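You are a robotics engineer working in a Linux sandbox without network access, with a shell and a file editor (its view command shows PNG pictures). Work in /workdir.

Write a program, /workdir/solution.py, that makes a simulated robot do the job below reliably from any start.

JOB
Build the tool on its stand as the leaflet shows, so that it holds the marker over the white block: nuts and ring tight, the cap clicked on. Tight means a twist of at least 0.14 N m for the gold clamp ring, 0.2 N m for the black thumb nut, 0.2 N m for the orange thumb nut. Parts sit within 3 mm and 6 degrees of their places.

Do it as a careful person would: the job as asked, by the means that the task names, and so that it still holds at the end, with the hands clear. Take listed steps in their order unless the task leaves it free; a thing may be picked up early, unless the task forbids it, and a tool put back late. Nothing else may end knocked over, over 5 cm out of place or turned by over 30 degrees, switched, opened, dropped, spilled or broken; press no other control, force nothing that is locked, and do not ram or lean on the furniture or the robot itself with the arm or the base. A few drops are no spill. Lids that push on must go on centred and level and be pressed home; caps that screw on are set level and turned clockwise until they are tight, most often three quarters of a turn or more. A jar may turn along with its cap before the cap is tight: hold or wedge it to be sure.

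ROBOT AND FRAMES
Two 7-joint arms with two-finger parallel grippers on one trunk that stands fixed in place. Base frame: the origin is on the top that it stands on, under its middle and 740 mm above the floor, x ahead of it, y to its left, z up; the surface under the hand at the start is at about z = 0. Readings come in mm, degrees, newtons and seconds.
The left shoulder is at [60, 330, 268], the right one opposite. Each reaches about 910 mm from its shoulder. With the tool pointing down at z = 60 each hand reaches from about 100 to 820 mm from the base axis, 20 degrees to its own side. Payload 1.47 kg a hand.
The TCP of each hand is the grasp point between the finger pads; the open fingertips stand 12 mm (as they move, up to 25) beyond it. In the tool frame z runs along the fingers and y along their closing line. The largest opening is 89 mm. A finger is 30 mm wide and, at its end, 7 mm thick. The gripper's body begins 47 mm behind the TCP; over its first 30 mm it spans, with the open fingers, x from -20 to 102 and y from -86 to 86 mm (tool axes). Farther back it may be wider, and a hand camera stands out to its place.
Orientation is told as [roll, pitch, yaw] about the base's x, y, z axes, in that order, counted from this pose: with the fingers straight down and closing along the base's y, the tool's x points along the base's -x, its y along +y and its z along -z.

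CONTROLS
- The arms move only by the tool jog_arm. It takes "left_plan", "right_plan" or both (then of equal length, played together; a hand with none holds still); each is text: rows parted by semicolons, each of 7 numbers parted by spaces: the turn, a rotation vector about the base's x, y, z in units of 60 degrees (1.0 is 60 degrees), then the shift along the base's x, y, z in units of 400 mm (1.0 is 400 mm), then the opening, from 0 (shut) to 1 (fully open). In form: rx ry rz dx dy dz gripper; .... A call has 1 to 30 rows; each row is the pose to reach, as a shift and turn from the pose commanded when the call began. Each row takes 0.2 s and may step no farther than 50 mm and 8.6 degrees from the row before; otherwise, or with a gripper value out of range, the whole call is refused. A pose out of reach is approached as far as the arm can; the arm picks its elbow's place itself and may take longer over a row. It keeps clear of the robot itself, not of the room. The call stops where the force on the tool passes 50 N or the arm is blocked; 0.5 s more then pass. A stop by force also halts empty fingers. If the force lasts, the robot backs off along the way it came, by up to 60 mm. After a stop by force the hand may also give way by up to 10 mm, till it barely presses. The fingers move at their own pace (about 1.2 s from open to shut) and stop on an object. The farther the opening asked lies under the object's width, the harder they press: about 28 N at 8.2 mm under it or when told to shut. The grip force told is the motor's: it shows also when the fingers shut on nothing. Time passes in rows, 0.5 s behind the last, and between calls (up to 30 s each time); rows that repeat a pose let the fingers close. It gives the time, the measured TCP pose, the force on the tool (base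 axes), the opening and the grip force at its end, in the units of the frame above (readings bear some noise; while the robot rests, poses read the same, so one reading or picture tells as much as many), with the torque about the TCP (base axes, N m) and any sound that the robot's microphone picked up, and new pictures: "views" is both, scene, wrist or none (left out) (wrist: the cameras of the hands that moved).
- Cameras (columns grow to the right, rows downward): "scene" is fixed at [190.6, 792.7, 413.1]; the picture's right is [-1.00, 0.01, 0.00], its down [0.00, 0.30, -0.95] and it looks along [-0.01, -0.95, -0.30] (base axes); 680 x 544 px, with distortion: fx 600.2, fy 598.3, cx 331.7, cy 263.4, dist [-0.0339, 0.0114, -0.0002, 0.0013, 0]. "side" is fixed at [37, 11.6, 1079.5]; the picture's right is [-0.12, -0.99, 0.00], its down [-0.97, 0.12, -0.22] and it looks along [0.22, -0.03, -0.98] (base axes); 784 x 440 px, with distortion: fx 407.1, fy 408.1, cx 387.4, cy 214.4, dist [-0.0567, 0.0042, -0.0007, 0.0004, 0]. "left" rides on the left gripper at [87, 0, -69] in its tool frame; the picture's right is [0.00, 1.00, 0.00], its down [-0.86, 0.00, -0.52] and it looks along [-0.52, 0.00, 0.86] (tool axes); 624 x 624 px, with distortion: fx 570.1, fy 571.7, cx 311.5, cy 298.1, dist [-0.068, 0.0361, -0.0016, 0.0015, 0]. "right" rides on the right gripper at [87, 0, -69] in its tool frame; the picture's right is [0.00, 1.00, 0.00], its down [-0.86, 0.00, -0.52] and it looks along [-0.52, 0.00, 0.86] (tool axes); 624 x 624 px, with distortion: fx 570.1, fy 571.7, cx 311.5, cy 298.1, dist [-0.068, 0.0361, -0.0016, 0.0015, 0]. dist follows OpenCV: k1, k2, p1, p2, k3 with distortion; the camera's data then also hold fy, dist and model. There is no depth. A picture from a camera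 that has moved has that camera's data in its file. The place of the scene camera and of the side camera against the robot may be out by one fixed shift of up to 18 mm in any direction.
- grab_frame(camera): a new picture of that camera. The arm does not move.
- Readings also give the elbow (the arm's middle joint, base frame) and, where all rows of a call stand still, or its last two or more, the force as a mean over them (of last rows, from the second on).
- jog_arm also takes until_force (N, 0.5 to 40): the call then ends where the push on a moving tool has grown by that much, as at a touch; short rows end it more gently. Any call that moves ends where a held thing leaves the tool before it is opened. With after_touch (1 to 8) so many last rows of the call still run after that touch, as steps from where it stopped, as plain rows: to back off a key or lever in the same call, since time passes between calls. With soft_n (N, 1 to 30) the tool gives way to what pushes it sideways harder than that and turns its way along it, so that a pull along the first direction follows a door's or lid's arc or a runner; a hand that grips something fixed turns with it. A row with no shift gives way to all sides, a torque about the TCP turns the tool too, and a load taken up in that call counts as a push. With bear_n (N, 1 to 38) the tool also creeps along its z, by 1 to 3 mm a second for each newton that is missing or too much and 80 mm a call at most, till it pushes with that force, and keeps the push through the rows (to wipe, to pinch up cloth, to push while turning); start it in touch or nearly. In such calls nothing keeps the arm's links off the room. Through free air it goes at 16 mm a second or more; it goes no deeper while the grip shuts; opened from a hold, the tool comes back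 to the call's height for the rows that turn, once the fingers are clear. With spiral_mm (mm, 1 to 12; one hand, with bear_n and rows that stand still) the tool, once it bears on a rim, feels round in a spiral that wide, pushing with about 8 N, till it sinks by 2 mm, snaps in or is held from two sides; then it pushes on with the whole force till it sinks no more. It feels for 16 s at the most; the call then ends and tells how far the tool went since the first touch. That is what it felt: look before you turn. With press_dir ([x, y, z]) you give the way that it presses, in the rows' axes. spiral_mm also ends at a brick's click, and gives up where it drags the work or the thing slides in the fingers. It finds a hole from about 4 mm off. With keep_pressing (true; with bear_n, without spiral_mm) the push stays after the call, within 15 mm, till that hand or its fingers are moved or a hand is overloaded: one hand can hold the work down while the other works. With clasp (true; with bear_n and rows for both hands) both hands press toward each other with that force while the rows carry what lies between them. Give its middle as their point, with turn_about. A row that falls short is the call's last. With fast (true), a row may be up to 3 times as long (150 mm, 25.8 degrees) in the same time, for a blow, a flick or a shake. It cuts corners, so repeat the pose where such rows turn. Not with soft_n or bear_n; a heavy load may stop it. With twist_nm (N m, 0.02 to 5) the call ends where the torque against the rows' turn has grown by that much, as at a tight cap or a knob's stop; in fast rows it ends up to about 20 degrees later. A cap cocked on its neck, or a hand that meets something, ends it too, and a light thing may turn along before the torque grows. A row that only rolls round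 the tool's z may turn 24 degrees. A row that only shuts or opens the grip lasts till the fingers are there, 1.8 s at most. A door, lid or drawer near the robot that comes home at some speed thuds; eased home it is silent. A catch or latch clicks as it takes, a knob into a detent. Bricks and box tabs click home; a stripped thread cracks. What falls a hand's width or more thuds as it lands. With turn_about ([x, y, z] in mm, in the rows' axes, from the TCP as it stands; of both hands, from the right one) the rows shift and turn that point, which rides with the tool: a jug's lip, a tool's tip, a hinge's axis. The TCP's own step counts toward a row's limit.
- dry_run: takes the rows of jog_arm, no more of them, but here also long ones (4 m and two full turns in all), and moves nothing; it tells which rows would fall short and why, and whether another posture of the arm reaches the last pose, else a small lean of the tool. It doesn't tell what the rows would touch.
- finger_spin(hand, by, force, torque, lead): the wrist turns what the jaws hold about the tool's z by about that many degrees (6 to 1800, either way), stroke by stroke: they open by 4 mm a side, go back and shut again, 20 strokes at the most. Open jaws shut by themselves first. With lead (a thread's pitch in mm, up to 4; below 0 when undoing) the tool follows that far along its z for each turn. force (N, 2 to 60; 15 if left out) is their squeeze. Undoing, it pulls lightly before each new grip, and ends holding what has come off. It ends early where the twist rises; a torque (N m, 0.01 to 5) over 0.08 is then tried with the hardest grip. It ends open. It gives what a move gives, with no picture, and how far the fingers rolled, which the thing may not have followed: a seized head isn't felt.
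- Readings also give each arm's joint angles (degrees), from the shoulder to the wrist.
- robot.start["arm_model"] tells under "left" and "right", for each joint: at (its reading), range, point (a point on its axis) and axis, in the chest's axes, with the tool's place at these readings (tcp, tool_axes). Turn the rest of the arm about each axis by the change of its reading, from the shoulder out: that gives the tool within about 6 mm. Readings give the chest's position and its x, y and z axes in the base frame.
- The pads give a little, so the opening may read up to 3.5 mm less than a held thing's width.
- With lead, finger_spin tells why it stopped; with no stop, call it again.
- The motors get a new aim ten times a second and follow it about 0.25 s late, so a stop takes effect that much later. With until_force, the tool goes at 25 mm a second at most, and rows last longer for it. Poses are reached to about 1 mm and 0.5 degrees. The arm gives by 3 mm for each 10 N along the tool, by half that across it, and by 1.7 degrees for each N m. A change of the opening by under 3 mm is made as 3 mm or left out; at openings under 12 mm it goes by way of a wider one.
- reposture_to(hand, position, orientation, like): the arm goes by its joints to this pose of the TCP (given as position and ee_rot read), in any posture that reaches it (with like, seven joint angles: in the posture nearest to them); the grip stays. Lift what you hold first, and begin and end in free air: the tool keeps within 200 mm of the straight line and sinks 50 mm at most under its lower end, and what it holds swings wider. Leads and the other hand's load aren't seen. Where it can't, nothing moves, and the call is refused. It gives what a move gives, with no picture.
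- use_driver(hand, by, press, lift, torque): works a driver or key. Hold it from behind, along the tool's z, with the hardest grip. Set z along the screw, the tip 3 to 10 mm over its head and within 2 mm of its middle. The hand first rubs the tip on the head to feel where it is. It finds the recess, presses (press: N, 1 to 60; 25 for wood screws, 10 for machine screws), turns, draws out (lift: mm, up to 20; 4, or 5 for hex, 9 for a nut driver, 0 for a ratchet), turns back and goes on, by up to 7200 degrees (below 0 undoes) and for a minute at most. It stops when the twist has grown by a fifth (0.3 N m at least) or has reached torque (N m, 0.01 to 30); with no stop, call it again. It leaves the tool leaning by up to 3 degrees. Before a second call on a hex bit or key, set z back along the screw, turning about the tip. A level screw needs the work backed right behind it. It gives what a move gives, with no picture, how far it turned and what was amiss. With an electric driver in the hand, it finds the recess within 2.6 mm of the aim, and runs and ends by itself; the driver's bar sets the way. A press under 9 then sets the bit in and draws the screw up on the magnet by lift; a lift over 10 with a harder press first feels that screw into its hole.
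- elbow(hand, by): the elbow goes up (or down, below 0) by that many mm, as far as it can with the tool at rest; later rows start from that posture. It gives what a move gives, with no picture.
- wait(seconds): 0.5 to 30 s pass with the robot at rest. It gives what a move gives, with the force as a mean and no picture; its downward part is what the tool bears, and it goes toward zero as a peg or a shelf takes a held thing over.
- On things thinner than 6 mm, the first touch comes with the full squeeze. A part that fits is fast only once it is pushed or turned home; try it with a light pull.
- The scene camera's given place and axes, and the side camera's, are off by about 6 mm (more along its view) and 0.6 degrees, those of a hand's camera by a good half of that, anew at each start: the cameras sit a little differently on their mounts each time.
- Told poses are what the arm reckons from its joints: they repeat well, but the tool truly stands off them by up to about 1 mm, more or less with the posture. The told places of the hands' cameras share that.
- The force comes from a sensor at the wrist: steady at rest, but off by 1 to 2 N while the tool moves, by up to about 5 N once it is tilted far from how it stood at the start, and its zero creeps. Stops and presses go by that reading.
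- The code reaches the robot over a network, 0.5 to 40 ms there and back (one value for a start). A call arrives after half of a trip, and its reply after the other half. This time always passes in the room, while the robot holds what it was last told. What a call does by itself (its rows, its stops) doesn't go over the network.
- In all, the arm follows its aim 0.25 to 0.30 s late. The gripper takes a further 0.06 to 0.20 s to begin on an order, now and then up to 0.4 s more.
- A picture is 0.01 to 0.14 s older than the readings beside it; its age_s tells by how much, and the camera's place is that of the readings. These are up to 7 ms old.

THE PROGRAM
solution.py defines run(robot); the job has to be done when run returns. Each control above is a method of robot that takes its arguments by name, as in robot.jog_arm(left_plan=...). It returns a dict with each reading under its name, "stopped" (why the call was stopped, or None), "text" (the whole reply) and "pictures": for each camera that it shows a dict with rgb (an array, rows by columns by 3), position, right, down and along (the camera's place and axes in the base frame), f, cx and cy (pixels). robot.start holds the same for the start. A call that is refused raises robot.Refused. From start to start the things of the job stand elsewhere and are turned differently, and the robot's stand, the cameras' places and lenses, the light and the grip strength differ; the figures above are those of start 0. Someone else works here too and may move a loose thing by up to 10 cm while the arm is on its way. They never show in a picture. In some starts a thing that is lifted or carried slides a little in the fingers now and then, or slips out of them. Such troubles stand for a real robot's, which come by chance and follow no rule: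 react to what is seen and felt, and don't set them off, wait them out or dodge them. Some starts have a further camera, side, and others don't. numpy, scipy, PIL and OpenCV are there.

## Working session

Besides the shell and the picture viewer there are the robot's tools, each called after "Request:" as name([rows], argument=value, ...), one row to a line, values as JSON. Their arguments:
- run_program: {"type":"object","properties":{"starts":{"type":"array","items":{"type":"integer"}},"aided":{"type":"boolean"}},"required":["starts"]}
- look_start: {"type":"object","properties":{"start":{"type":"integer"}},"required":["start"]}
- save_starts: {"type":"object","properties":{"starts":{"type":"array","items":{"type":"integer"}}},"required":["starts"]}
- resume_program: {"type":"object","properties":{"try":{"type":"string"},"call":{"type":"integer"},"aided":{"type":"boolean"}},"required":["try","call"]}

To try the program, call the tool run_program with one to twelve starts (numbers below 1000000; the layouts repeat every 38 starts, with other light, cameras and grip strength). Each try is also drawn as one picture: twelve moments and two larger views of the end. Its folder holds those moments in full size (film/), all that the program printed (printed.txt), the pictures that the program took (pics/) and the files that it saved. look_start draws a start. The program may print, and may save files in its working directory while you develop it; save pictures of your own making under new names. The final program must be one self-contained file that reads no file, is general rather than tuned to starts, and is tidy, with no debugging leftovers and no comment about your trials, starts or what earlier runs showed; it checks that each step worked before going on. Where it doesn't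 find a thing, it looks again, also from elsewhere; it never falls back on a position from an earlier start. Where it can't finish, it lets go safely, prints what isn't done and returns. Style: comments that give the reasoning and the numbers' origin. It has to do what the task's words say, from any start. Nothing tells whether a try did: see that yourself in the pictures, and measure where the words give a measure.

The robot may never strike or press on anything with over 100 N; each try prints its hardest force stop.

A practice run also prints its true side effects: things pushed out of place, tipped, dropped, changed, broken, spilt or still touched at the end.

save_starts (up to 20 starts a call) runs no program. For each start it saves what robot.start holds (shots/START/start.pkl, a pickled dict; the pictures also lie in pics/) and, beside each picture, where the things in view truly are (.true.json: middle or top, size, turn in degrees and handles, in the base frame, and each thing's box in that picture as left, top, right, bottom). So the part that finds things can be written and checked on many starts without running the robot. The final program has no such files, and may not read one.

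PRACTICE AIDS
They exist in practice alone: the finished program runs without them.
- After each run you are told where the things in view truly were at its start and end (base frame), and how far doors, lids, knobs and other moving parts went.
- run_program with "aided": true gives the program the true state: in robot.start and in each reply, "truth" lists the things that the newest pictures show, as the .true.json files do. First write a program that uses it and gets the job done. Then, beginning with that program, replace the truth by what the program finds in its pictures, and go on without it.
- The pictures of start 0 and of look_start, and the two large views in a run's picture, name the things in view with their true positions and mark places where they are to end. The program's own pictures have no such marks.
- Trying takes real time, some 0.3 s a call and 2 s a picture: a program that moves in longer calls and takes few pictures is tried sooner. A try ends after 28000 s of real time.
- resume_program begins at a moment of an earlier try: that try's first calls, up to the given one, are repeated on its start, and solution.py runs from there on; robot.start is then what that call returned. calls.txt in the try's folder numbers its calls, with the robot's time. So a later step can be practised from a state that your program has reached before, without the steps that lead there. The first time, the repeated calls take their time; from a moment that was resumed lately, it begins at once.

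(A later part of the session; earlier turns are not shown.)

```bash
cd /workdir; cat src/d_arm.py src/e_hand.py
```

```text
# ---------------------------------------------------------------- arm kinematics

def turning(axis, angles):
    """Rotation matrices about one axis, for an array of angles in radians."""
    K = np.cross(np.eye(3), axis)
    angles = np.asarray(angles)[..., None, None]
    return np.eye(3) + np.sin(angles) * K + (1 - np.cos(angles)) * (K @ K)


def apply(matrices, vectors):
    return (matrices @ vectors[..., None])[..., 0]


def turn_onto(axis, p, q):
    """The angle about the axis that turns p toward q."""
    return np.arctan2((np.cross(axis, p) * q).sum(-1), (p * q).sum(-1) - (p @ axis) * (q @ axis))


def turns_giving(axis, p, q, product):
    """The two angles about the axis at which p, once turned, has this dot product with q (nan if none)."""
    size = norm(np.cross(axis, p)) * norm(np.cross(axis, q))
    cosine = (product - (p @ axis) * (q @ axis)) / np.maximum(size, 1e-9)
    spread = np.arccos(np.where(np.abs(cosine) <= 1.001, np.clip(cosine, -1, 1), np.nan))
    return turn_onto(axis, p, q) + np.multiply.outer((-1, 1), spread)


class Arm:
    """One arm's joints, as robot.start["arm_model"] tells them."""

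    def __init__(self, model, chest):
        self.at, self.limits = np.array(model["at"]), np.array(model["range"])
        self.axes = np.array(model["axis"]) @ chest[:3, :3].T
        self.axes /= norm(self.axes)[:, None]
        self.points = carry(chest, model["point"])
        home = np.eye(4)
        home[:3, :3] = Rotation.from_matrix(np.transpose(model["tool_axes"])).as_matrix()
        home[:3, 3] = model["tcp"]
        self.home = chest @ home
        self.shoulder, upper, elbow, wrist, _, flange = self.points[1:]
        knuckle = flange - 97 * self.home[:3, 2]
        # Balls round the links: the joint that each rides behind, its middle and its radius.
        housing = self.shoulder + 65 * self.axes[1] * self.axes[0, 2]
        balls = ([(1, p, 55) for p in (housing, housing + 0.3 * (upper - self.shoulder))]
                 + [(2, p, 58) for p in np.linspace(self.shoulder, upper, 5)[1:]] + [(3, elbow, 75)]
                 + [(3, p, r) for p, r in zip(np.linspace(elbow, wrist, 7)[1:], (85, 75, 62, 55, 55, 58))]
                 + [(5, knuckle, 52), (5, flange, 45)])
        self.ball_joint, self.ball_middle, self.ball_radius = (np.array(column) for column in zip(*balls))

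    def links(self, joints):
        """How each link has moved from the model's own posture, for an array of postures."""
        angles = np.radians(joints - self.at)
        moves, total = [], np.eye(4)
        for k in range(7):
            step = np.zeros(angles.shape[:-1] + (4, 4))
            step[..., :3, :3] = turning(self.axes[k], angles[..., k])
            step[..., :3, 3] = self.points[k] - step[..., :3, :3] @ self.points[k]
            step[..., 3, 3] = 1
            total = total @ step
            moves.append(total)
        return np.stack(moves, -3)

    def tool(self, joints):
        return self.links(joints)[..., 6, :, :] @ self.home

    def balls(self, joints):
        moves = self.links(joints)[..., self.ball_joint, :, :]
        return apply(moves[..., :3, :3], self.ball_middle) + moves[..., :3, 3]

    def postures(self, T):
        """All postures that reach a tool pose, 2 degrees inside the limits.

        Joint 7 is stepped through, beginning where the arm lies in one upright
        plane. For each step the others follow in closed form, as the axes of
        joints 1 to 3 meet in the shoulder and those of 5 and 6 in the wrist.
        """
        a, shoulder, elbow, wrist = self.axes, self.shoulder, self.points[3], self.points[4]
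        G = T @ inverse(self.home)
        outward = G[:3, :3].T @ ((T[:3, 3] - shoulder) * (1, 1, 0))
        t7 = np.pi / 2 - turn_onto(a[6], a[5], outward) + np.radians(np.arange(0, 360, 6.0))
        back = turning(a[6], -t7)
        R = G[:3, :3] @ back
        span = carry(G, back @ (wrist - self.points[6]) + self.points[6]) - shoulder
        forearm, upper = wrist - elbow, shoulder - elbow
        t4 = turns_giving(a[3], forearm, upper, (forearm @ forearm + upper @ upper - norm(span) ** 2) / 2)
        span4, span6 = forearm - turning(a[3], -t4) @ upper, apply(R.swapaxes(-1, -2), span)
        t6 = turns_giving(a[5], span6, a[4], span4 @ a[4])
        t5 = turn_onto(a[4], apply(turning(a[5], t6), span6), span4)
        R3 = R @ (turning(a[3], t4) @ turning(a[4], t5) @ turning(a[5], t6)).swapaxes(-1, -2)
        t2 = turns_giving(a[1], a[2], a[0], R3 @ a[2] @ a[0])
        t1 = turn_onto(a[0], turning(a[1], t2) @ a[2], R3 @ a[2])
        rest = (turning(a[0], t1) @ turning(a[1], t2)).swapaxes(-1, -2) @ R3
        t3 = turn_onto(a[2], a[3], rest @ a[3])
        joints = np.degrees(np.stack(np.broadcast_arrays(t1, t2, t3, t4, t5, t6, t7), -1)).reshape(-1, 7) + self.at
        middle = self.limits.mean(1)
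        joints = wrap(joints[~np.isnan(joints).any(1)] - middle) + middle
        return joints[self.slack(joints).min(1) > 2]

    def slack(self, joints):
        return np.minimum(joints - self.limits[:, 0], self.limits[:, 1] - joints)

    def strain(self, joints):
        """Near 0 for an easy posture: elbow up, arm in one plane, no joint near its end."""
        near_end = np.maximum(1 - self.slack(joints) / (20, 20, 20, 14, 20, 20, 25), 0) ** 2
        stretched = np.maximum(1 - (joints[..., 3] - 20) / 25, 0) ** 2     # the arm is straight at about 23 degrees
        return 4 * near_end.sum(-1) + 3 * stretched + ((joints[..., [2, 4]] / 50) ** 2).sum(-1)

# ---------------------------------------------------------------- clearance and moves

class Thing:
    """A part or a piece of furniture, at the pose where it was last seen. It moves along with its base."""

    def __init__(self, kind, T, base=None):
        self.kind, self.shape, self.pose, self.base = kind, SHAPES[kind], T, base
        self.placed = self.lost = False

    @property
    def middle(self):
        return carry(self.pose, self.shape.middle)


def ball_skin(count=160):
    z = np.linspace(-1, 1, count)
    angle = np.arange(count) * np.pi * (3 - np.sqrt(5))
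    return np.c_[np.sqrt(1 - z * z) * np.cos(angle), np.sqrt(1 - z * z) * np.sin(angle), z]


def box_corners(boxes):
    return np.concatenate([list(itertools.product(*box.T)) for box in boxes])


def lowest(boxes, T):
    return carry(T, box_corners(boxes))[:, 2].min()


def box_gap(boxes, T, points):
    """How near the points come to boxes that are given in the frame T (up to 60 mm)."""
    local = carry(inverse(T), points)
    local = local[((local > boxes.min((0, 1)) - 60) & (local < boxes.max((0, 1)) + 60)).all(1)]
    outside = np.maximum(boxes[:, None, 0] - local, local - boxes[:, None, 1]).clip(0)
    return float(np.sqrt((outside * outside).sum(-1).min(initial=3600)))


def swept(boxes, travel):
    """The room that the boxes take when the tool comes in along its z."""
    return boxes - np.array([(0, 0, travel), (0, 0, 0)])


def backed(T, distance):
    return T @ pose(z=-distance)


# The robot refuses a move that brings a hand within about 200 mm of the other arm's shoulder.
SHOULDER_ROOM = np.concatenate([hoop(165, z, 48) for z in range(230, 701, 20)])


class Surroundings:
    """All that one arm must keep clear of, as points: the things, and the other arm.

    A plan for later moves leaves that arm out, as it will have made way by then. For a part
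    that lies on something, that top is the floor, and what is lower doesn't count.
    """

    def __init__(self, hand, skip=(), later=False, floor=0.0):
        self.hand, self.floor, other = hand, floor, hand.other
        clouds = [carry(t.pose, t.shape.skin) for t in hand.cell.known(without=[hand.load, *skip])]
        clouds.append(SHOULDER_ROOM + other.arm.shoulder * (1, 1, 0))
        if not later:
            clouds += [middle + r * ball_skin() for middle, r in zip(other.arm.balls(other.joints), other.arm.ball_radius)]
            clouds.append(carry(other.pose, box_corners(hand_boxes(other.width))))
        points = np.concatenate(clouds)
        self.points, self.tree = points[points[:, 2] > floor + 1], cKDTree(points, balanced_tree=False)

    def gap(self, boxes, T):
        return box_gap(boxes, T, self.points)

    def arm_gap(self, joints):
        """The room round the links from the elbow on; the upper arm only sweeps over its own column."""
        arm = self.hand.arm
        balls = arm.balls(joints)[..., 5:, :]
        distance = np.minimum(self.tree.query(balls, distance_upper_bound=150)[0], balls[..., 2])
        return (distance - arm.ball_radius[5:]).min(-1)

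    def tool_gap(self, T, opening):
        """The room round the gripper and its load, the table included."""
        return min(self.hand.lowest_point(T, opening), *(self.gap(*solid) for solid in self.hand.bulk(T, opening)))

    def posture(self, poses):
        """The easiest posture at the first pose from which the arm can pass through the rest, and its cost."""
        arm, later, total = self.hand.arm, None, None
        for T in poses[::-1]:
            joints = arm.postures(T)
            joints = joints[np.argsort(arm.strain(joints))[:30]]
            if not len(joints):
                return np.inf, None
            gap = self.arm_gap(joints)
            cost = (arm.strain(joints) + np.where(gap > 5, (1 - gap / 50).clip(0) * 3, np.inf)) / len(poses)
            if later is not None:
                change = np.abs(joints[:, None] - later)
                cost += (total + (change[..., [0, 2, 4]].max(-1) / 30) ** 2
                         + np.where(change.max(-1) > 110, np.inf, 0)).min(1)
            later, total = joints, cost
        return float(total.min()), later[total.argmin()]


def between(A, B, count):
    """Poses on the straight way from A to B, in count steps."""
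    twist = np.r_[B[:3, 3] - A[:3, 3], np.radians(turn_between(A, B))]
    return [twisted(A, twist * k / count, A[:3, 3]) for k in range(1, count + 1)]


OVER_PARTS = 114.0      # the hands cross the bench above the tallest loose part, the body (108 mm)


class Hand:
    """One arm with its gripper and camera."""

    def __init__(self, cell, side):
        self.cell, self.side = cell, side
        chest = pose(*cell.readings["chest position"])
        chest[:3, :3] = np.transpose(cell.readings["chest axes"])
        self.arm = Arm(cell.readings["arm_model"][side], chest)
        self.mount = np.eye(4)
        self.aim = self.pose            # the pose last commanded, from which rows count
        self.opening = FULL_OPENING     # as last asked; 0 when it grips
        self.load = self.hold = None    # what it holds, and that thing's pose in the tool frame
        self.seen = self.held = None    # that pose as the camera shows it, and the opening read on gripping
        self.pick = None                # how and where it was taken
        self.way_out = None             # in a tight place: the direction out, and how far along it the free air begins
        self.failures = []              # tool poses at which something went wrong

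    def reading(self, name):
        return np.array(self.cell.readings[f"{self.side}_{name}"], float)

    @property
    def other(self):
        return self.cell.hands[self is self.cell.hands[0]]

    @property
    def pose(self):
        return pose(*self.reading("position"), *self.reading("ee_rot")[::-1]) @ DOWN

    @property
    def joints(self):
        return self.reading("joint angles")

    @property
    def width(self):
        return float(self.reading("grip_width"))

    def bulk(self, T, opening):
        """The boxes round the gripper and its load at the tool pose T, each set with its frame."""
        return [(hand_boxes(opening), T)] + ([(self.load.shape.bounds, T @ self.hold)] if self.load else [])

    def lowest_point(self, T, opening):
        return min(lowest(*solid) for solid in self.bulk(T, opening))

    def distrust(self, T):
        """The extra cost of a pose like those that failed before."""
        return 1.5 * sum(alike(T, failure, 25, 25) for failure in self.failures)

    def look(self):
        picture = self.cell.call("grab_frame", camera=self.side)["pictures"][self.side]
        return View(picture, self, self.width)

    def plan(self, rows):
        """jog_arm's text for (pose, opening) rows."""
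        numbers = [np.r_[turn_between(self.aim, T) / 60, (T[:3, 3] - self.aim[:3, 3]) / 400, min(opening / FULL_OPENING, 1)]
                   for T, opening in rows]
        return {f"{self.side}_plan": "; ".join(" ".join(f"{n:.6f}" for n in row) for row in numbers)}

    def act(self, control, aim=None, **arguments):
        """Call a control that moves this hand. Friction leaves it up to 0.7 mm off its aim; if it
        is farther off, or was stopped, or finds its own way, the robot has taken a new aim where it is."""
        reply = self.cell.call(control, **arguments)
        kept = (aim is not None and not reply["stopped"] and norm(aim[:3, 3] - self.pose[:3, 3]) < 1.5 + 0.4 * norm(self.reading("force"))
                and norm(turn_between(aim, self.pose)) < 1.5)
        self.aim = aim if kept else self.pose
        if self.load and ("left the tool" in str(reply["stopped"]) or self.width < self.held - 3.5):
            thing, self.load = self.load, None
            thing.pose, thing.lost = self.pose @ self.hold, True
            raise Trouble(f"the {thing.kind} slipped out of the fingers")
        return reply

    def jog(self, rows, **options):
        """Play (pose, opening) rows. Returns why they were stopped, or None."""
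        aim = None if "bear_n" in options else rows[-1][0]
        self.opening = rows[-1][1]
        return self.act("jog_arm", aim, views="none", **self.plan(rows), **options)["stopped"]

    def rows(self, stops, step):
        """Poses on the straight ways from stop to stop; a row may turn by 8.6 degrees at most."""
        poses = [self.aim]
        for T in stops:
            count = max(norm(T[:3, 3] - poses[-1][:3, 3]) / step, norm(turn_between(poses[-1], T)) / 8)
            poses += between(poses[-1], T, int(np.clip(np.ceil(count), 1, 28)))
        return poses[1:]

    def move(self, T, step=40.0, within=5.0):
        """Go straight to T through free air, and get within so many mm of it."""
        stopped = self.jog([(P, self.opening) for P in self.rows([T], step) + [T]])
        if stopped or norm(self.pose[:3, 3] - T[:3, 3]) > within:
            raise Blocked(f"the {self.side} hand did not get through: {stopped or 'out of reach'}")

    def enter(self, outward):
        """Note the way out, before going from here into a tight place."""
        self.way_out = np.array(outward), np.dot(outward, self.aim[:3, 3])

    def leave(self, farther=0.0):
        """Go back out; it does no harm if the arm falls a little short."""
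        outward, level = self.way_out
        self.move(shifted(self.aim, *outward * max(level + farther - outward @ self.aim[:3, 3], 0)), 25, np.inf)
        self.way_out = None

    def feel(self, stops, force, step=4.0):
        """Go through the stops until the push has grown by the force. Returns whether it touched."""
        return bool(self.jog([(P, self.opening) for P in self.rows(stops, step)], until_force=force))

    def set_fingers(self, opening):
        self.jog([(self.aim, opening)] * 2)

    def bear(self, force, rows=3, **options):
        """Creep down until the tool pushes with the force."""
        self.jog([(self.aim, self.opening)] * rows, bear_n=force, press_dir=[0, 0, -1], **options)

    def roll(self, angle, pace, **options):
        """Turn about the tool's axis, clockwise from above, by so many degrees a row."""
        count = int(np.ceil(abs(angle) / pace))
        return self.jog([(self.aim @ pose(yaw=angle * k / count), self.opening) for k in range(1, count + 1)], **options)

    def exit(self, T, joints, level, around, opening):
        """A straight way from T up to a level, and a little aside if that gives more room or reach.

        Returns the pose and the posture at its end, or None.
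        """
        best, least = (-np.inf, None), min(around.tool_gap(T, opening), 10) - 1
        for aside in np.r_[[(0, 0, 0)], hoop(60, 0, 8), hoop(130, 0, 8), hoop(220, 0, 8)]:
            P = shifted(T, *aside[:2], max(level - T[2, 3], 0))
            if norm(P[:3, 3] - T[:3, 3]) < 3:
                P, posture = T, joints
            else:
                postures = self.arm.postures(P)
                postures = postures[np.abs(postures - joints).max(1) < 60]
                if not len(postures):
                    continue
                posture = postures[(norm(postures - joints) / 30 + self.arm.strain(postures)).argmin()]
            strained = max(self.arm.strain(posture) - self.arm.strain(joints), 0)
            merit = min(around.tool_gap(P, opening), 25) - norm(aside) / 15 - 4 * strained
            if merit > best[0] and all(around.tool_gap(Q, opening) >= least for Q in between(T, P, 8)):
                best = merit, (P, posture)
            if best[0] > 21:
                break
        return best[1]

    def route(self, T, joints, around, floor, opening):
        """The lowest clear way to T: up, across by the joints, and down. Returns the ends and the postures across."""
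        arm = self.arm

        def clear(a, b):
            """A move by the joints may stray a little from the straight joint path, so it gets 20 mm of room."""
            path = np.linspace(a, b, int(np.abs(b - a).max() / 4) + 2)
            if around.arm_gap(path).min() < 5:
                return False
            poses = arm.tool(path)
            least = max(min(20, *(around.tool_gap(poses[k], opening) - 2 for k in (0, -1))), 7)
            return all(around.tool_gap(P, opening) > least for P in poses)

        floor = max(min(self.pose[2, 3], T[2, 3]), floor)
        if norm(T[:2, 3] - self.pose[:2, 3]) > 20 or norm(turn_between(self.pose, T)) > 20:
            floor = max(floor, *(P[2, 3] - self.lowest_point(P, opening) + OVER_PARTS for P in (self.pose, T)))
        for detour, level in itertools.product((False, True), np.arange(floor, floor + 420, 40)):
            ends = self.exit(self.pose, self.joints, level, around, opening), self.exit(T, joints, level, around, opening)
            if None in ends:
                continue
            (up, over), stops = zip(*ends)
            if detour:      # by way of an easy posture, 350 mm out from the shoulder
                toward = np.radians(np.mean([stop[0] + stop[2] for stop in stops]) * arm.axes[0, 2])
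                spot = arm.shoulder[:2] + 350 * np.array([np.cos(toward), np.sin(toward)])
                easy = around.posture([tool_pose((*spot, max(level, 380)), np.degrees(toward) + 180)])[1]
                stops = stops[0], easy, stops[1]
            if stops[1] is not None and all(clear(a, b) for a, b in zip(stops, stops[1:])):
                return up, stops, over
        raise Trouble(f"no clear way for the {self.side} hand")

    def reposture(self, T, joints):
        angles = Rotation.from_matrix((T @ DOWN)[:3, :3]).as_euler("xyz", degrees=True)
        reply = self.act("reposture_to", T, hand=self.side, position=T[:3, 3].tolist(),
                         orientation=angles.tolist(), like=joints.tolist())
        if reply["stopped"]:
            raise Blocked(f"the {self.side} arm was stopped: {reply['stopped']}")

    def travel(self, T, joints=None, floor=0.0, opening=None):
        """Go to a pose in free air, in the given posture or else the easiest, crossing no lower than the floor."""
        around = Surroundings(self)
        joints = around.posture([T])[1] if joints is None else joints
        if joints is None:
            raise Trouble(f"out of the {self.side} hand's reach")
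        if opening is not None and opening < self.opening - 1:
            self.set_fingers(opening)
        # reposture_to wants the tool near the straight line, so a wide swing goes in legs of so many degrees.
        for leg in (70, 35, 20):
            up, stops, over = self.route(T, joints, around, floor, max(self.width, opening or 0))
            legs = [q for a, b in zip(stops, stops[1:])
                    for q in np.linspace(a, b, int(np.abs(b - a)[:6].max() / leg) + 2)[1:]]
            try:
                if norm(up[:3, 3] - self.pose[:3, 3]) > 1:
                    self.move(up)
                if opening is not None and opening > self.opening + 1:
                    self.set_fingers(opening)
                for q in legs[:-1]:
                    self.reposture(self.arm.tool(q), q)
                self.reposture(over, legs[-1])
                if over is not T:
                    self.move(T)
                return
            except Blocked as why:
                print(f"{why}; trying a higher way")
                floor = up[2, 3] + 40
        raise Trouble(f"the {self.side} hand can't get there")


class Cell:
    """The robot, its latest readings, and what is known of the bench."""

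    def __init__(self, robot):
        self.robot, self.readings = robot, robot.start
        self.hands = [Hand(self, side) for side in ("left", "right")]
        self.things = [Thing("trunk", pose())]
        self.sounds = []

    def call(self, control, **arguments):
        try:
            reply = getattr(self.robot, control)(**arguments)
        except self.robot.Refused as why:
            raise Blocked(f"{control} was refused: {why}") from why
        self.readings = reply if "left_position" in reply else self.readings
        self.sounds.append(str(reply.get("heard", "")))
        return reply

    def all_of(self, kind):
        return [thing for thing in self.things if thing.kind == kind]

    @property
    def stand(self):
        return next(iter(self.all_of("stand")), None)

    def known(self, without=()):
        return [thing for thing in self.things if not thing.lost and thing not in without]

    def solids(self, without=()):
        """The things that may hide others in a picture, as (shape, pose) pairs."""
        return [(t.shape, t.pose) for t in self.known(without) if t.kind != "walls"]

    def move(self, thing, T):
        """Note a thing's new pose, and that of all that rides on it."""
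        for rider in self.things:
            if rider.base is thing:
                self.move(rider, T @ inverse(thing.pose) @ rider.pose)
        thing.pose = T

    def on_bench(self, points):
        """The bench reaches 650 mm to each side of the stand; until that is found, the middle is searched."""
        x, y = self.stand.pose[:2, 3] if self.stand else (100, 0)
        return (np.abs(points[:, 1] - y) < (630 if self.stand else 400)) & (points[:, 0] < x + 380) & (points[:, 0] > -60)

    def make_way(self, hand, floor=0.0):
        """Park the other hand high up, out on its own side."""
        other = hand.other
        side = np.sign(other.arm.shoulder[1])
        if other.pose[2, 3] > 430 and side * other.pose[1, 3] > 480:
            return
        around = Surroundings(other)
        for azimuth in (85, 70, 55, 40):
            spot = other.arm.shoulder[:2] + carry(pose(yaw=side * azimuth), (270, 0, 0))[:2]
            T = tool_pose((*spot, 460), side * (azimuth + 110))
            cost, joints = around.posture([T])
            if cost < 1 and around.tool_gap(T, FULL_OPENING) > 45:
                other.travel(T, joints, floor)
                return
        raise Trouble(f"no room to park the {other.side} hand")
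```

```bash
cd /workdir; cat src/f_survey.py src/f_tfind.py
```

```text
# ---------------------------------------------------------------- finding things

ON_BENCH = {"stand": 1, "easel": 1, "rack": 1, "body": 1, "block": 1, "mount": 1, "carriage": 1, "plate": 1,
            "post": 2, "black nut": 2, "orange nut": 1, "ring": 1}
# Where the other parts stand in the rack: along it, and the height of their lower end.
IN_RACK = (("rod", -95, 4), ("rod", -55, 4), ("spring", -20, 20), ("spring", 15, 20), ("cap", 50, 20), ("marker", 90, 23))


def overlap(a, b):
    """Whether two things claim the same room, by more than the 4 mm that a far look may be off."""
    apart = norm(carry(a.pose, a.shape.middle) - carry(b.pose, b.shape.middle))
    if not 22 < apart < 450:
        return apart <= 22
    for outer, inner in ((a, b), (b, a)):
        back = inverse(outer.pose) @ inner.pose
        points = carry(back, np.r_[inner.shape.skin[::3], [inner.shape.middle]])
        if any((points @ faces[:, :3].T + faces[:, 3]).max(1).min() < -4 for faces in outer.shape.solids):
            return True
    return False


def in_frame(tool, points):
    """Which points a hand's camera would show well: inside the picture, and not near the fingers."""
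    local = carry(inverse(tool @ CAMERA), points)
    x, y = local[:, :2].T / np.maximum(local[:, 2], 1)
    return (np.abs(x) < 0.47 - 0.5 * (y - 0.05).clip(0)) & (y > -0.45) & (y < 0.33)


def calibrate(hand, views):
    """Correct the camera's place on the hand so that all its looks at the stand agree.

    In each look the stand and the open fingers are fitted freely. The fingers
    fix where the camera is; the stand, seen from several sides, how it is turned.
    Until the stand has been found, the fingers alone must do.
    """
    stand = hand.cell.stand
    others = hand.cell.solids(without=[stand])
    # What is expected: the mount within 2 to 3 mm and 0.3 degrees; the stand flat on the table.
    prior = np.r_[2, 2, 3, np.radians([0.3] * 3), 20, 20, 1.5, np.radians([0.15, 0.15, 5])] ** -2.0
    total, stand_pose = np.zeros(12), stand.pose if stand else pose()
    for turn, reaches in enumerate(((16, 10, 6, 4), (40, 24, 16, 10, 6, 3), (16, 10, 6, 3), (4, 2, 2))):
        A, b = np.diag(prior), -prior * total
        for view, shape in itertools.product(views, [SHAPES["stand"]] * bool(stand) + [OPEN_FINGERS] * bool(turn)):
            is_stand = shape is not OPEN_FINGERS
            expected = stand_pose if is_stand else view.tool
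            centre = expected[:3, 3]
            T, support = fit(view, shape, expected, (3, 3, 3, 0.3, 0.3, 0.3) if turn else ON_TABLE,
                             reaches[-4:] if is_stand else reaches, others)
            if support < (0.5 if is_stand else 0.75):
                continue
            seen, pull = Sight(view, shape, T, others).equations(T, centre, 2)
            pull += seen @ np.r_[T[:3, 3] - centre, np.radians(turn_between(expected, T))]
            # Each look at the stand has an error of its own: the arm reckons to 0.5 mm, and the
            # plate's bevelled edge leaves its distance open. The fingers are the same in all looks.
            slip = np.r_[(0.5, 0.5, 2) if is_stand else (0.1, 0.1, 0.1), np.radians([0.15, 0.15, 0.1])]
            loosen = np.linalg.inv(np.eye(6) + seen * slip ** 2) / (1 if is_stand else len(views))
            R, lever = view.camera[:3, :3], np.cross(np.eye(3), centre - view.eye)
            jacobian = np.c_[np.block([[R, -lever @ R], [0 * R, R]]), -np.eye(6) * is_stand]
            A, b = A + jacobian.T @ loosen @ seen @ jacobian, b - jacobian.T @ loosen @ pull
        step = np.linalg.solve(A, b)
        total += step
        hand.mount = hand.mount @ twisted(np.eye(4), step[:6], np.zeros(3))
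        stand_pose = twisted(stand_pose, step[6:], stand_pose[:3, 3])


def stations_round(hand, point):
    """Up to three tool poses, well apart, from which the hand's camera looks at a point; and their total cost."""
    around, options = Surroundings(hand, later=True), []
    for yaw, (distance, pitch, cost) in itertools.product(range(0, 360, 30), ((320, 0, 0), (320, 20, 1), (430, 10, 2))):
        T = tool_pose(point, yaw, pitch) @ pose(*(-CAMERA[:3, 3] - distance * CAMERA[:3, 2]))
        if around.tool_gap(T, FULL_OPENING) > 25:
            eye = carry(T, CAMERA[:3, 3])
            hidden = any(blocked(shape.solids, carry(inverse(at), [point]), carry(inverse(at), eye))[0]
                         for shape, at in hand.cell.solids())
            options.append((cost + 3 * hidden + around.posture([T])[0] + hand.distrust(T), yaw, T))
    chosen = []
    for cost, yaw, T in sorted(options, key=lambda option: option[0]):
        if cost < 8 and len(chosen) < 3 and all(abs(wrap(yaw - other)) > 70 for _, other, _ in chosen):
            chosen.append((cost, yaw, T))
    return sum(cost - 8 for cost, _, _ in chosen), [T for _, _, T in chosen]


def look_round(hands, point, count=3):
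    """Pictures of a point from so many sides, by the hand that reaches round it best."""
    # A hand that is parked has a long way to come.
    _, stations, hand = min(((cost + norm(hand.pose[:2, 3] - point[:2]) / 200, stations, hand) for hand in hands
                             for cost, stations in [stations_round(hand, point)]), key=lambda option: option[0])
    views = []
    for T in stations[:count]:
        try:
            hand.cell.make_way(hand)
            hand.travel(T, opening=FULL_OPENING)
            views.append(hand.look())
        except Trouble as why:
            print(why)
            hand.failures.append(T)
    return views


class Survey:
    """Looks over the bench from high up, always from where most of the unseen table shows."""

    HEIGHT = 400.0      # the fingertips stay over 100 mm above the easel, the tallest thing

    def __init__(self, cell):
        self.cell = cell
        self.spots = np.array([(x, y, 10.0) for x in range(-20, 700, 40) for y in range(-960, 961, 40)])
        self.views, self.sightings = [], []

    def shown(self, tool):
        shown = in_frame(tool, self.spots)
        for thing in self.cell.things:
            if thing.kind in ("trunk", "easel", "corners"):
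                back = inverse(thing.pose)
                shown[shown] = ~blocked(thing.shape.solids, carry(back, self.spots[shown]),
                                        carry(back @ tool, CAMERA[:3, 3]), -12)
        return shown

    def next_station(self, hand, looks):
        """The best place for another look by this hand, while its half has table seen fewer times than that."""
        side = np.sign(hand.arm.shoulder[1])
        seen = sum(self.shown(view.tool) * 1 for view in self.views) + np.zeros(len(self.spots))
        wanted = self.cell.on_bench(self.spots) & (side * self.spots[:, 1] > -30) & (seen < looks)
        around = Surroundings(hand)
        stations = [tool_pose((x, side * y, self.HEIGHT), yaw) for x in (260, 350, 440)
                    for y in range(-60, 560, 100) for yaw in range(0, 360, 30)]
        gains = [(self.shown(T) & wanted).sum() for T in stations]
        for k in np.argsort(gains)[::-1]:
            if gains[k] < 4:
                break
            if around.tool_gap(stations[k], FULL_OPENING) > 45 and around.posture([stations[k]])[0] < 1:
                return stations[k]
        return None

    def study(self, view):
        if np.allclose(view.hand.mount, np.eye(4)):
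            calibrate(view.hand, [view])
        self.views.append(view)
        ahead = view.eye[:2] + 250 * view.camera[:2, 2] / norm(view.camera[:2, 2])
        self.sightings += [(support, kind, T, view) for kind in TOP_FACES
                           for support, T in search(view, kind, ahead, 330) if support > 0.55]
        self.sort_out()

    def sort_out(self):
        """Keep the best-supported sightings that fit together: no two in one place, none behind the easel."""
        def agreeing(kind, T):
            """The same thing in other views, which are off by up to 12 mm before the cameras are calibrated."""
            best = {}
            for support, other, at, view in self.sightings:
                if other == kind and norm(at[:2, 3] - T[:2, 3]) < 14:
                    best[view] = max(best.get(view, (0,)), (support, *at[:2, 3]))
            return np.array(list(best.values()))

        ranked = []
        for support, kind, T, view in self.sightings:
            same = agreeing(kind, T)
            middle = np.average(same[:, 1:], 0, weights=same[:, 0] - 0.5)
            ranked.append((support + 0.08 * min(len(same) - 1, 2), kind, shifted(T, *(middle - T[:2, 3])), view))
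        order = {"stand": 0, "easel": 1, "rack": 2}
        ranked.sort(key=lambda r: (order.get(r[1], 3), -r[0]))
        cell = self.cell
        cell.things = cell.all_of("trunk")
        for score, kind, T, view in ranked:
            thing = Thing(kind, T)
            if (score < 0.7 or len(cell.all_of(kind)) >= ON_BENCH[kind]
                    or not (100 < T[0, 3] < 450 if kind == "stand" else cell.stand and cell.on_bench(T[None, :3, 3])[0])
                    or any(overlap(thing, other) for other in cell.things)
                    or any(blocked(e.shape.solids, carry(inverse(e.pose), [thing.middle]), carry(inverse(e.pose), view.eye), 5)[0]
                           for e in cell.all_of("easel"))):
                continue
            cell.things.append(thing)
            if kind == "stand":
                cell.things.append(Thing("corners", pose(*T[:2, 3])))
        # Until the stand tells where the walls are, they are taken to be as near as the bench allows.
        cell.things.append(Thing("walls", pose(*(cell.stand.pose[:2, 3] if cell.stand else (230, 230)))))
        for rack in cell.all_of("rack"):
            cell.things += [Thing(kind, rack.pose @ pose(x, 0, z), rack) for kind, x, z in IN_RACK]

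    def missing(self):
        return [kind for kind, count in ON_BENCH.items() if len(self.cell.all_of(kind)) < count]

    def sweep(self, looks):
        """Look until all the table has been seen so many times; after the first round, only while something is missing."""
        for hand in self.cell.hands:
            for _ in range(8):
                station = self.next_station(hand, looks) if looks == 1 or self.missing() else None
                if station is None:
                    break
                self.cell.make_way(hand, self.HEIGHT)
                hand.travel(station, floor=self.HEIGHT)
                self.study(hand.look())

    def calibrate(self):
        """Calibrate both cameras on three looks at the stand or more, and study all the pictures anew."""
        stand, views = self.cell.stand, self.views
        for hand in self.cell.hands:
            good = sum(Sight(view, stand.shape, stand.pose).share > 0.6 for view in views if view.hand is hand)
            if good < 3:
                views += look_round([hand], stand.middle, 3 - good)
            calibrate(hand, [view for view in views if view.hand is hand])
        self.views, self.sightings = [], []
        for view in views:
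            self.study(view)

    def run(self):
        cell = self.cell
        self.sort_out()
        for looks in (1, 2, 3):
            if not cell.stand:
                self.sweep(looks)
        if cell.stand:
            self.calibrate()
        for looks in (1, 2, 3):
            self.sweep(looks)
        for kind in self.missing():
            if kind in ("stand", "rack", "easel"):
                raise Trouble(f"the {kind} was not found")
            for _ in range(ON_BENCH[kind] - len(cell.all_of(kind))):
                cell.things.append(Thing(kind, cell.stand.pose))
                cell.things[-1].lost = True


# ---------------------------------------------------------------- things that have moved

FLAT = (1, 1, 0, 0, 0, 1)       # the freedoms of a thing that lies on a level top
STANDING = (1, 1, 0, 0, 0, 0)   # and of a round one that stands there
ROUND = DISCS + ("rod", "spring", "marker", "cap")


def clues_to(cell, views, thing, near):
    known = [other for other in cell.known(without=[thing]) if other.kind != "walls"]
    return [Clues(view, known, thing.kind, near) for view in views]


def least_likeness(kind):
    """Chance matches reach 0.2, and 0.3 for the two plain lines of a rod; a spring's outline is ragged."""
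    return {"rod": 0.36, "spring": 0.22}.get(kind, 0.35)


def leads(cell, clues, near):
    """The places at which the views show something unexplained, likeliest first, each with its number of views."""
    across = np.arange(-260, 261, 5)
    heights = (5, 16, 28, 45) if len(clues) > 1 else (8,)
    grid = np.stack(np.meshgrid(near[0] + across, near[1] + across, heights), -1).reshape(-1, 3)
    grid = grid[cell.on_bench(grid)]
    strangeness, shown = np.array([clue.strangeness(grid) for clue in clues]).swapaxes(0, 1)
    views = shown.sum(0)
    # What only one view shows is taken to lie on the table.
    merit = (np.sqrt(strangeness).sum(0) / (views + 0.3)) ** 2 * ((views > 1) | (grid[:, 2] < 10))
    found = []
    while merit.max(initial=0) > 0.08 and len(found) < 6:
        best = merit.argmax()
        found.append((merit[best], grid[best], views[best]))
        merit[norm(grid[:, :2] - grid[best, :2]) < 35] = 0
    return found


def settle(cell, clues, thing, score, T):
    """Note a pose that was found. Most fallen parts are back in the rack, or lie flat or stand upright on
    the table, the stand or the rack; that fixes their pose better than pictures do."""
    kind, shape, rack = thing.kind, thing.shape, cell.all_of("rack")[0]
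    middle = carry(T, shape.middle)
    if kind in EITHER_END and T[2, 2] < 0:
        T = centred(shape, T @ pose(pitch=180), middle)
    tilt, way = tilt_of(T), np.degrees(np.arctan2(T[1, 2], T[0, 2]))
    if kind in ROUND:
        T = centred(shape, pose(yaw=way, pitch=tilt), middle)
    slots = [rack.pose @ pose(x, 0, z) for other, x, z in IN_RACK if other == kind and tilt < 25]
    slots = [slot for slot in slots if norm(slot[:2, 3] - T[:2, 3]) < 8 and T[2, 3] < slot[2, 3] + 40]
    square = 90 * round(tilt / 90)
    if slots:
        rest = slots[0]
    else:
        rest = centred(shape, pose(yaw=way if square else yaw_of(T), pitch=square), middle)
        low = carry(rest, shape.skin)[:, 2].min()
        rest = shifted(rest, z=min((0, PLATE_TOP, 20), key=lambda level: abs(level - low)) - low)
    rest_score, rest = polish(clues, shape, rest, FLAT, (1.4, 1, 0.7))
    T = rest if abs(tilt - square) < 15 and rest_score > 0.85 * score else T
    if kind == "block" and sum(striped_end(clue.view, T) for clue in clues) < 0:
        T = T @ pose(yaw=180)
    thing.pose, thing.base, thing.lost = T, rack if slots else None, False


def find(cell, thing):
    """Find a part that has fallen or was moved: look round where it was last, follow up whatever
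    looks strange, and go over the whole bench from there outward."""
    last = np.r_[thing.middle[:2], 10]
    spots = np.array([(x, y, 10) for x in range(60, 700, 190) for y in range(-900, 901, 200)], float)
    spots = spots[cell.on_bench(spots)]
    queue = [(1.0, last, 3)] + [(0.12 - norm(spot - last) / 5000, spot, 1) for spot in spots if norm(spot - last) > 110]
    checked, visits = [], 0
    while queue and visits < 12:
        _, point, count = queue.pop(int(np.argmax([merit for merit, _, _ in queue])))
        if any(norm(point[:2] - other[:2]) < 35 for other in checked):
            continue
        visits += count > 1
        views = look_round(cell.hands, point, count)
        if not views:
            continue
        clues = clues_to(cell, views, thing, point)
        matches = []
        for merit, lead, shown in leads(cell, clues, point):
            # Three views with the part well inside them give its pose; any other lead needs its own looks.
            if shown > 1 and norm(lead[:2] - point[:2]) < 75:
                matches.append(best_pose(clues, thing.kind, lead))
                if matches[-1][0] > 0.55:
                    break
            else:
                queue.append((merit, lead, 3))
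        score, T = max(matches, key=lambda match: match[0], default=(0.0, None))
        if score > least_likeness(thing.kind):
            settle(cell, clues, thing, score, T)
            return
        checked += [point] * (count > 1)
    raise Trouble(f"the {thing.kind} can't be found")


def relocate(cell, view, thing, least):
    """Measure a loose thing again from close by. With less support than the least, it counts as lost."""
    others, before = cell.solids(without=[thing]), thing.pose
    upright = tilt_of(before) < 1
    if thing.base:      # the rack shows better than the thin, shiny things in it
        rack = thing.base
        T, support = fit(view, rack.shape, rack.pose, reaches=(16, 10, 6, 3, 2, 2), others=cell.solids(without=[rack]))
        if support > 0.6:
            cell.move(rack, T)
        if thing.kind in ("marker", "cap") and upright:
            T, support = fit(view, thing.shape, thing.pose, (1, 1, 0.05, 1, 1, 0.01), (16, 10, 6, 3, 2, 2), others)
            thing.pose = T if support > 0.5 else thing.pose
    elif thing.kind in TOP_FACES and upright:
        T, support = fit(view, thing.shape, before, reaches=(12, 8, 5, 3, 2, 2), others=others)
        if support < 0.6 and before[2, 3] < 1:
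            support, T = max([(support, T), *search(view, thing.kind, before[:2, 3], 30, others=others)], key=lambda f: f[0])
        # A round or square part may have been measured in another of its like turns.
        period = 1e-6 if thing.kind in ROUND else {"post": 90, "mount": 180}.get(thing.kind, 360)
        thing.lost = support < least
        thing.pose = before if thing.lost else T @ pose(yaw=period * round(wrap(yaw_of(before) - yaw_of(T)) / period))
    else:
        score, T = polish(clues_to(cell, [view], thing, thing.middle), thing.shape, before,
                          STANDING if upright and thing.kind in ROUND else FLAT)
        thing.lost = score < least * least_likeness(thing.kind)
        thing.pose = before if thing.lost else T
    if thing.lost:
        raise Trouble(f"the {thing.kind} is not where it was")
```

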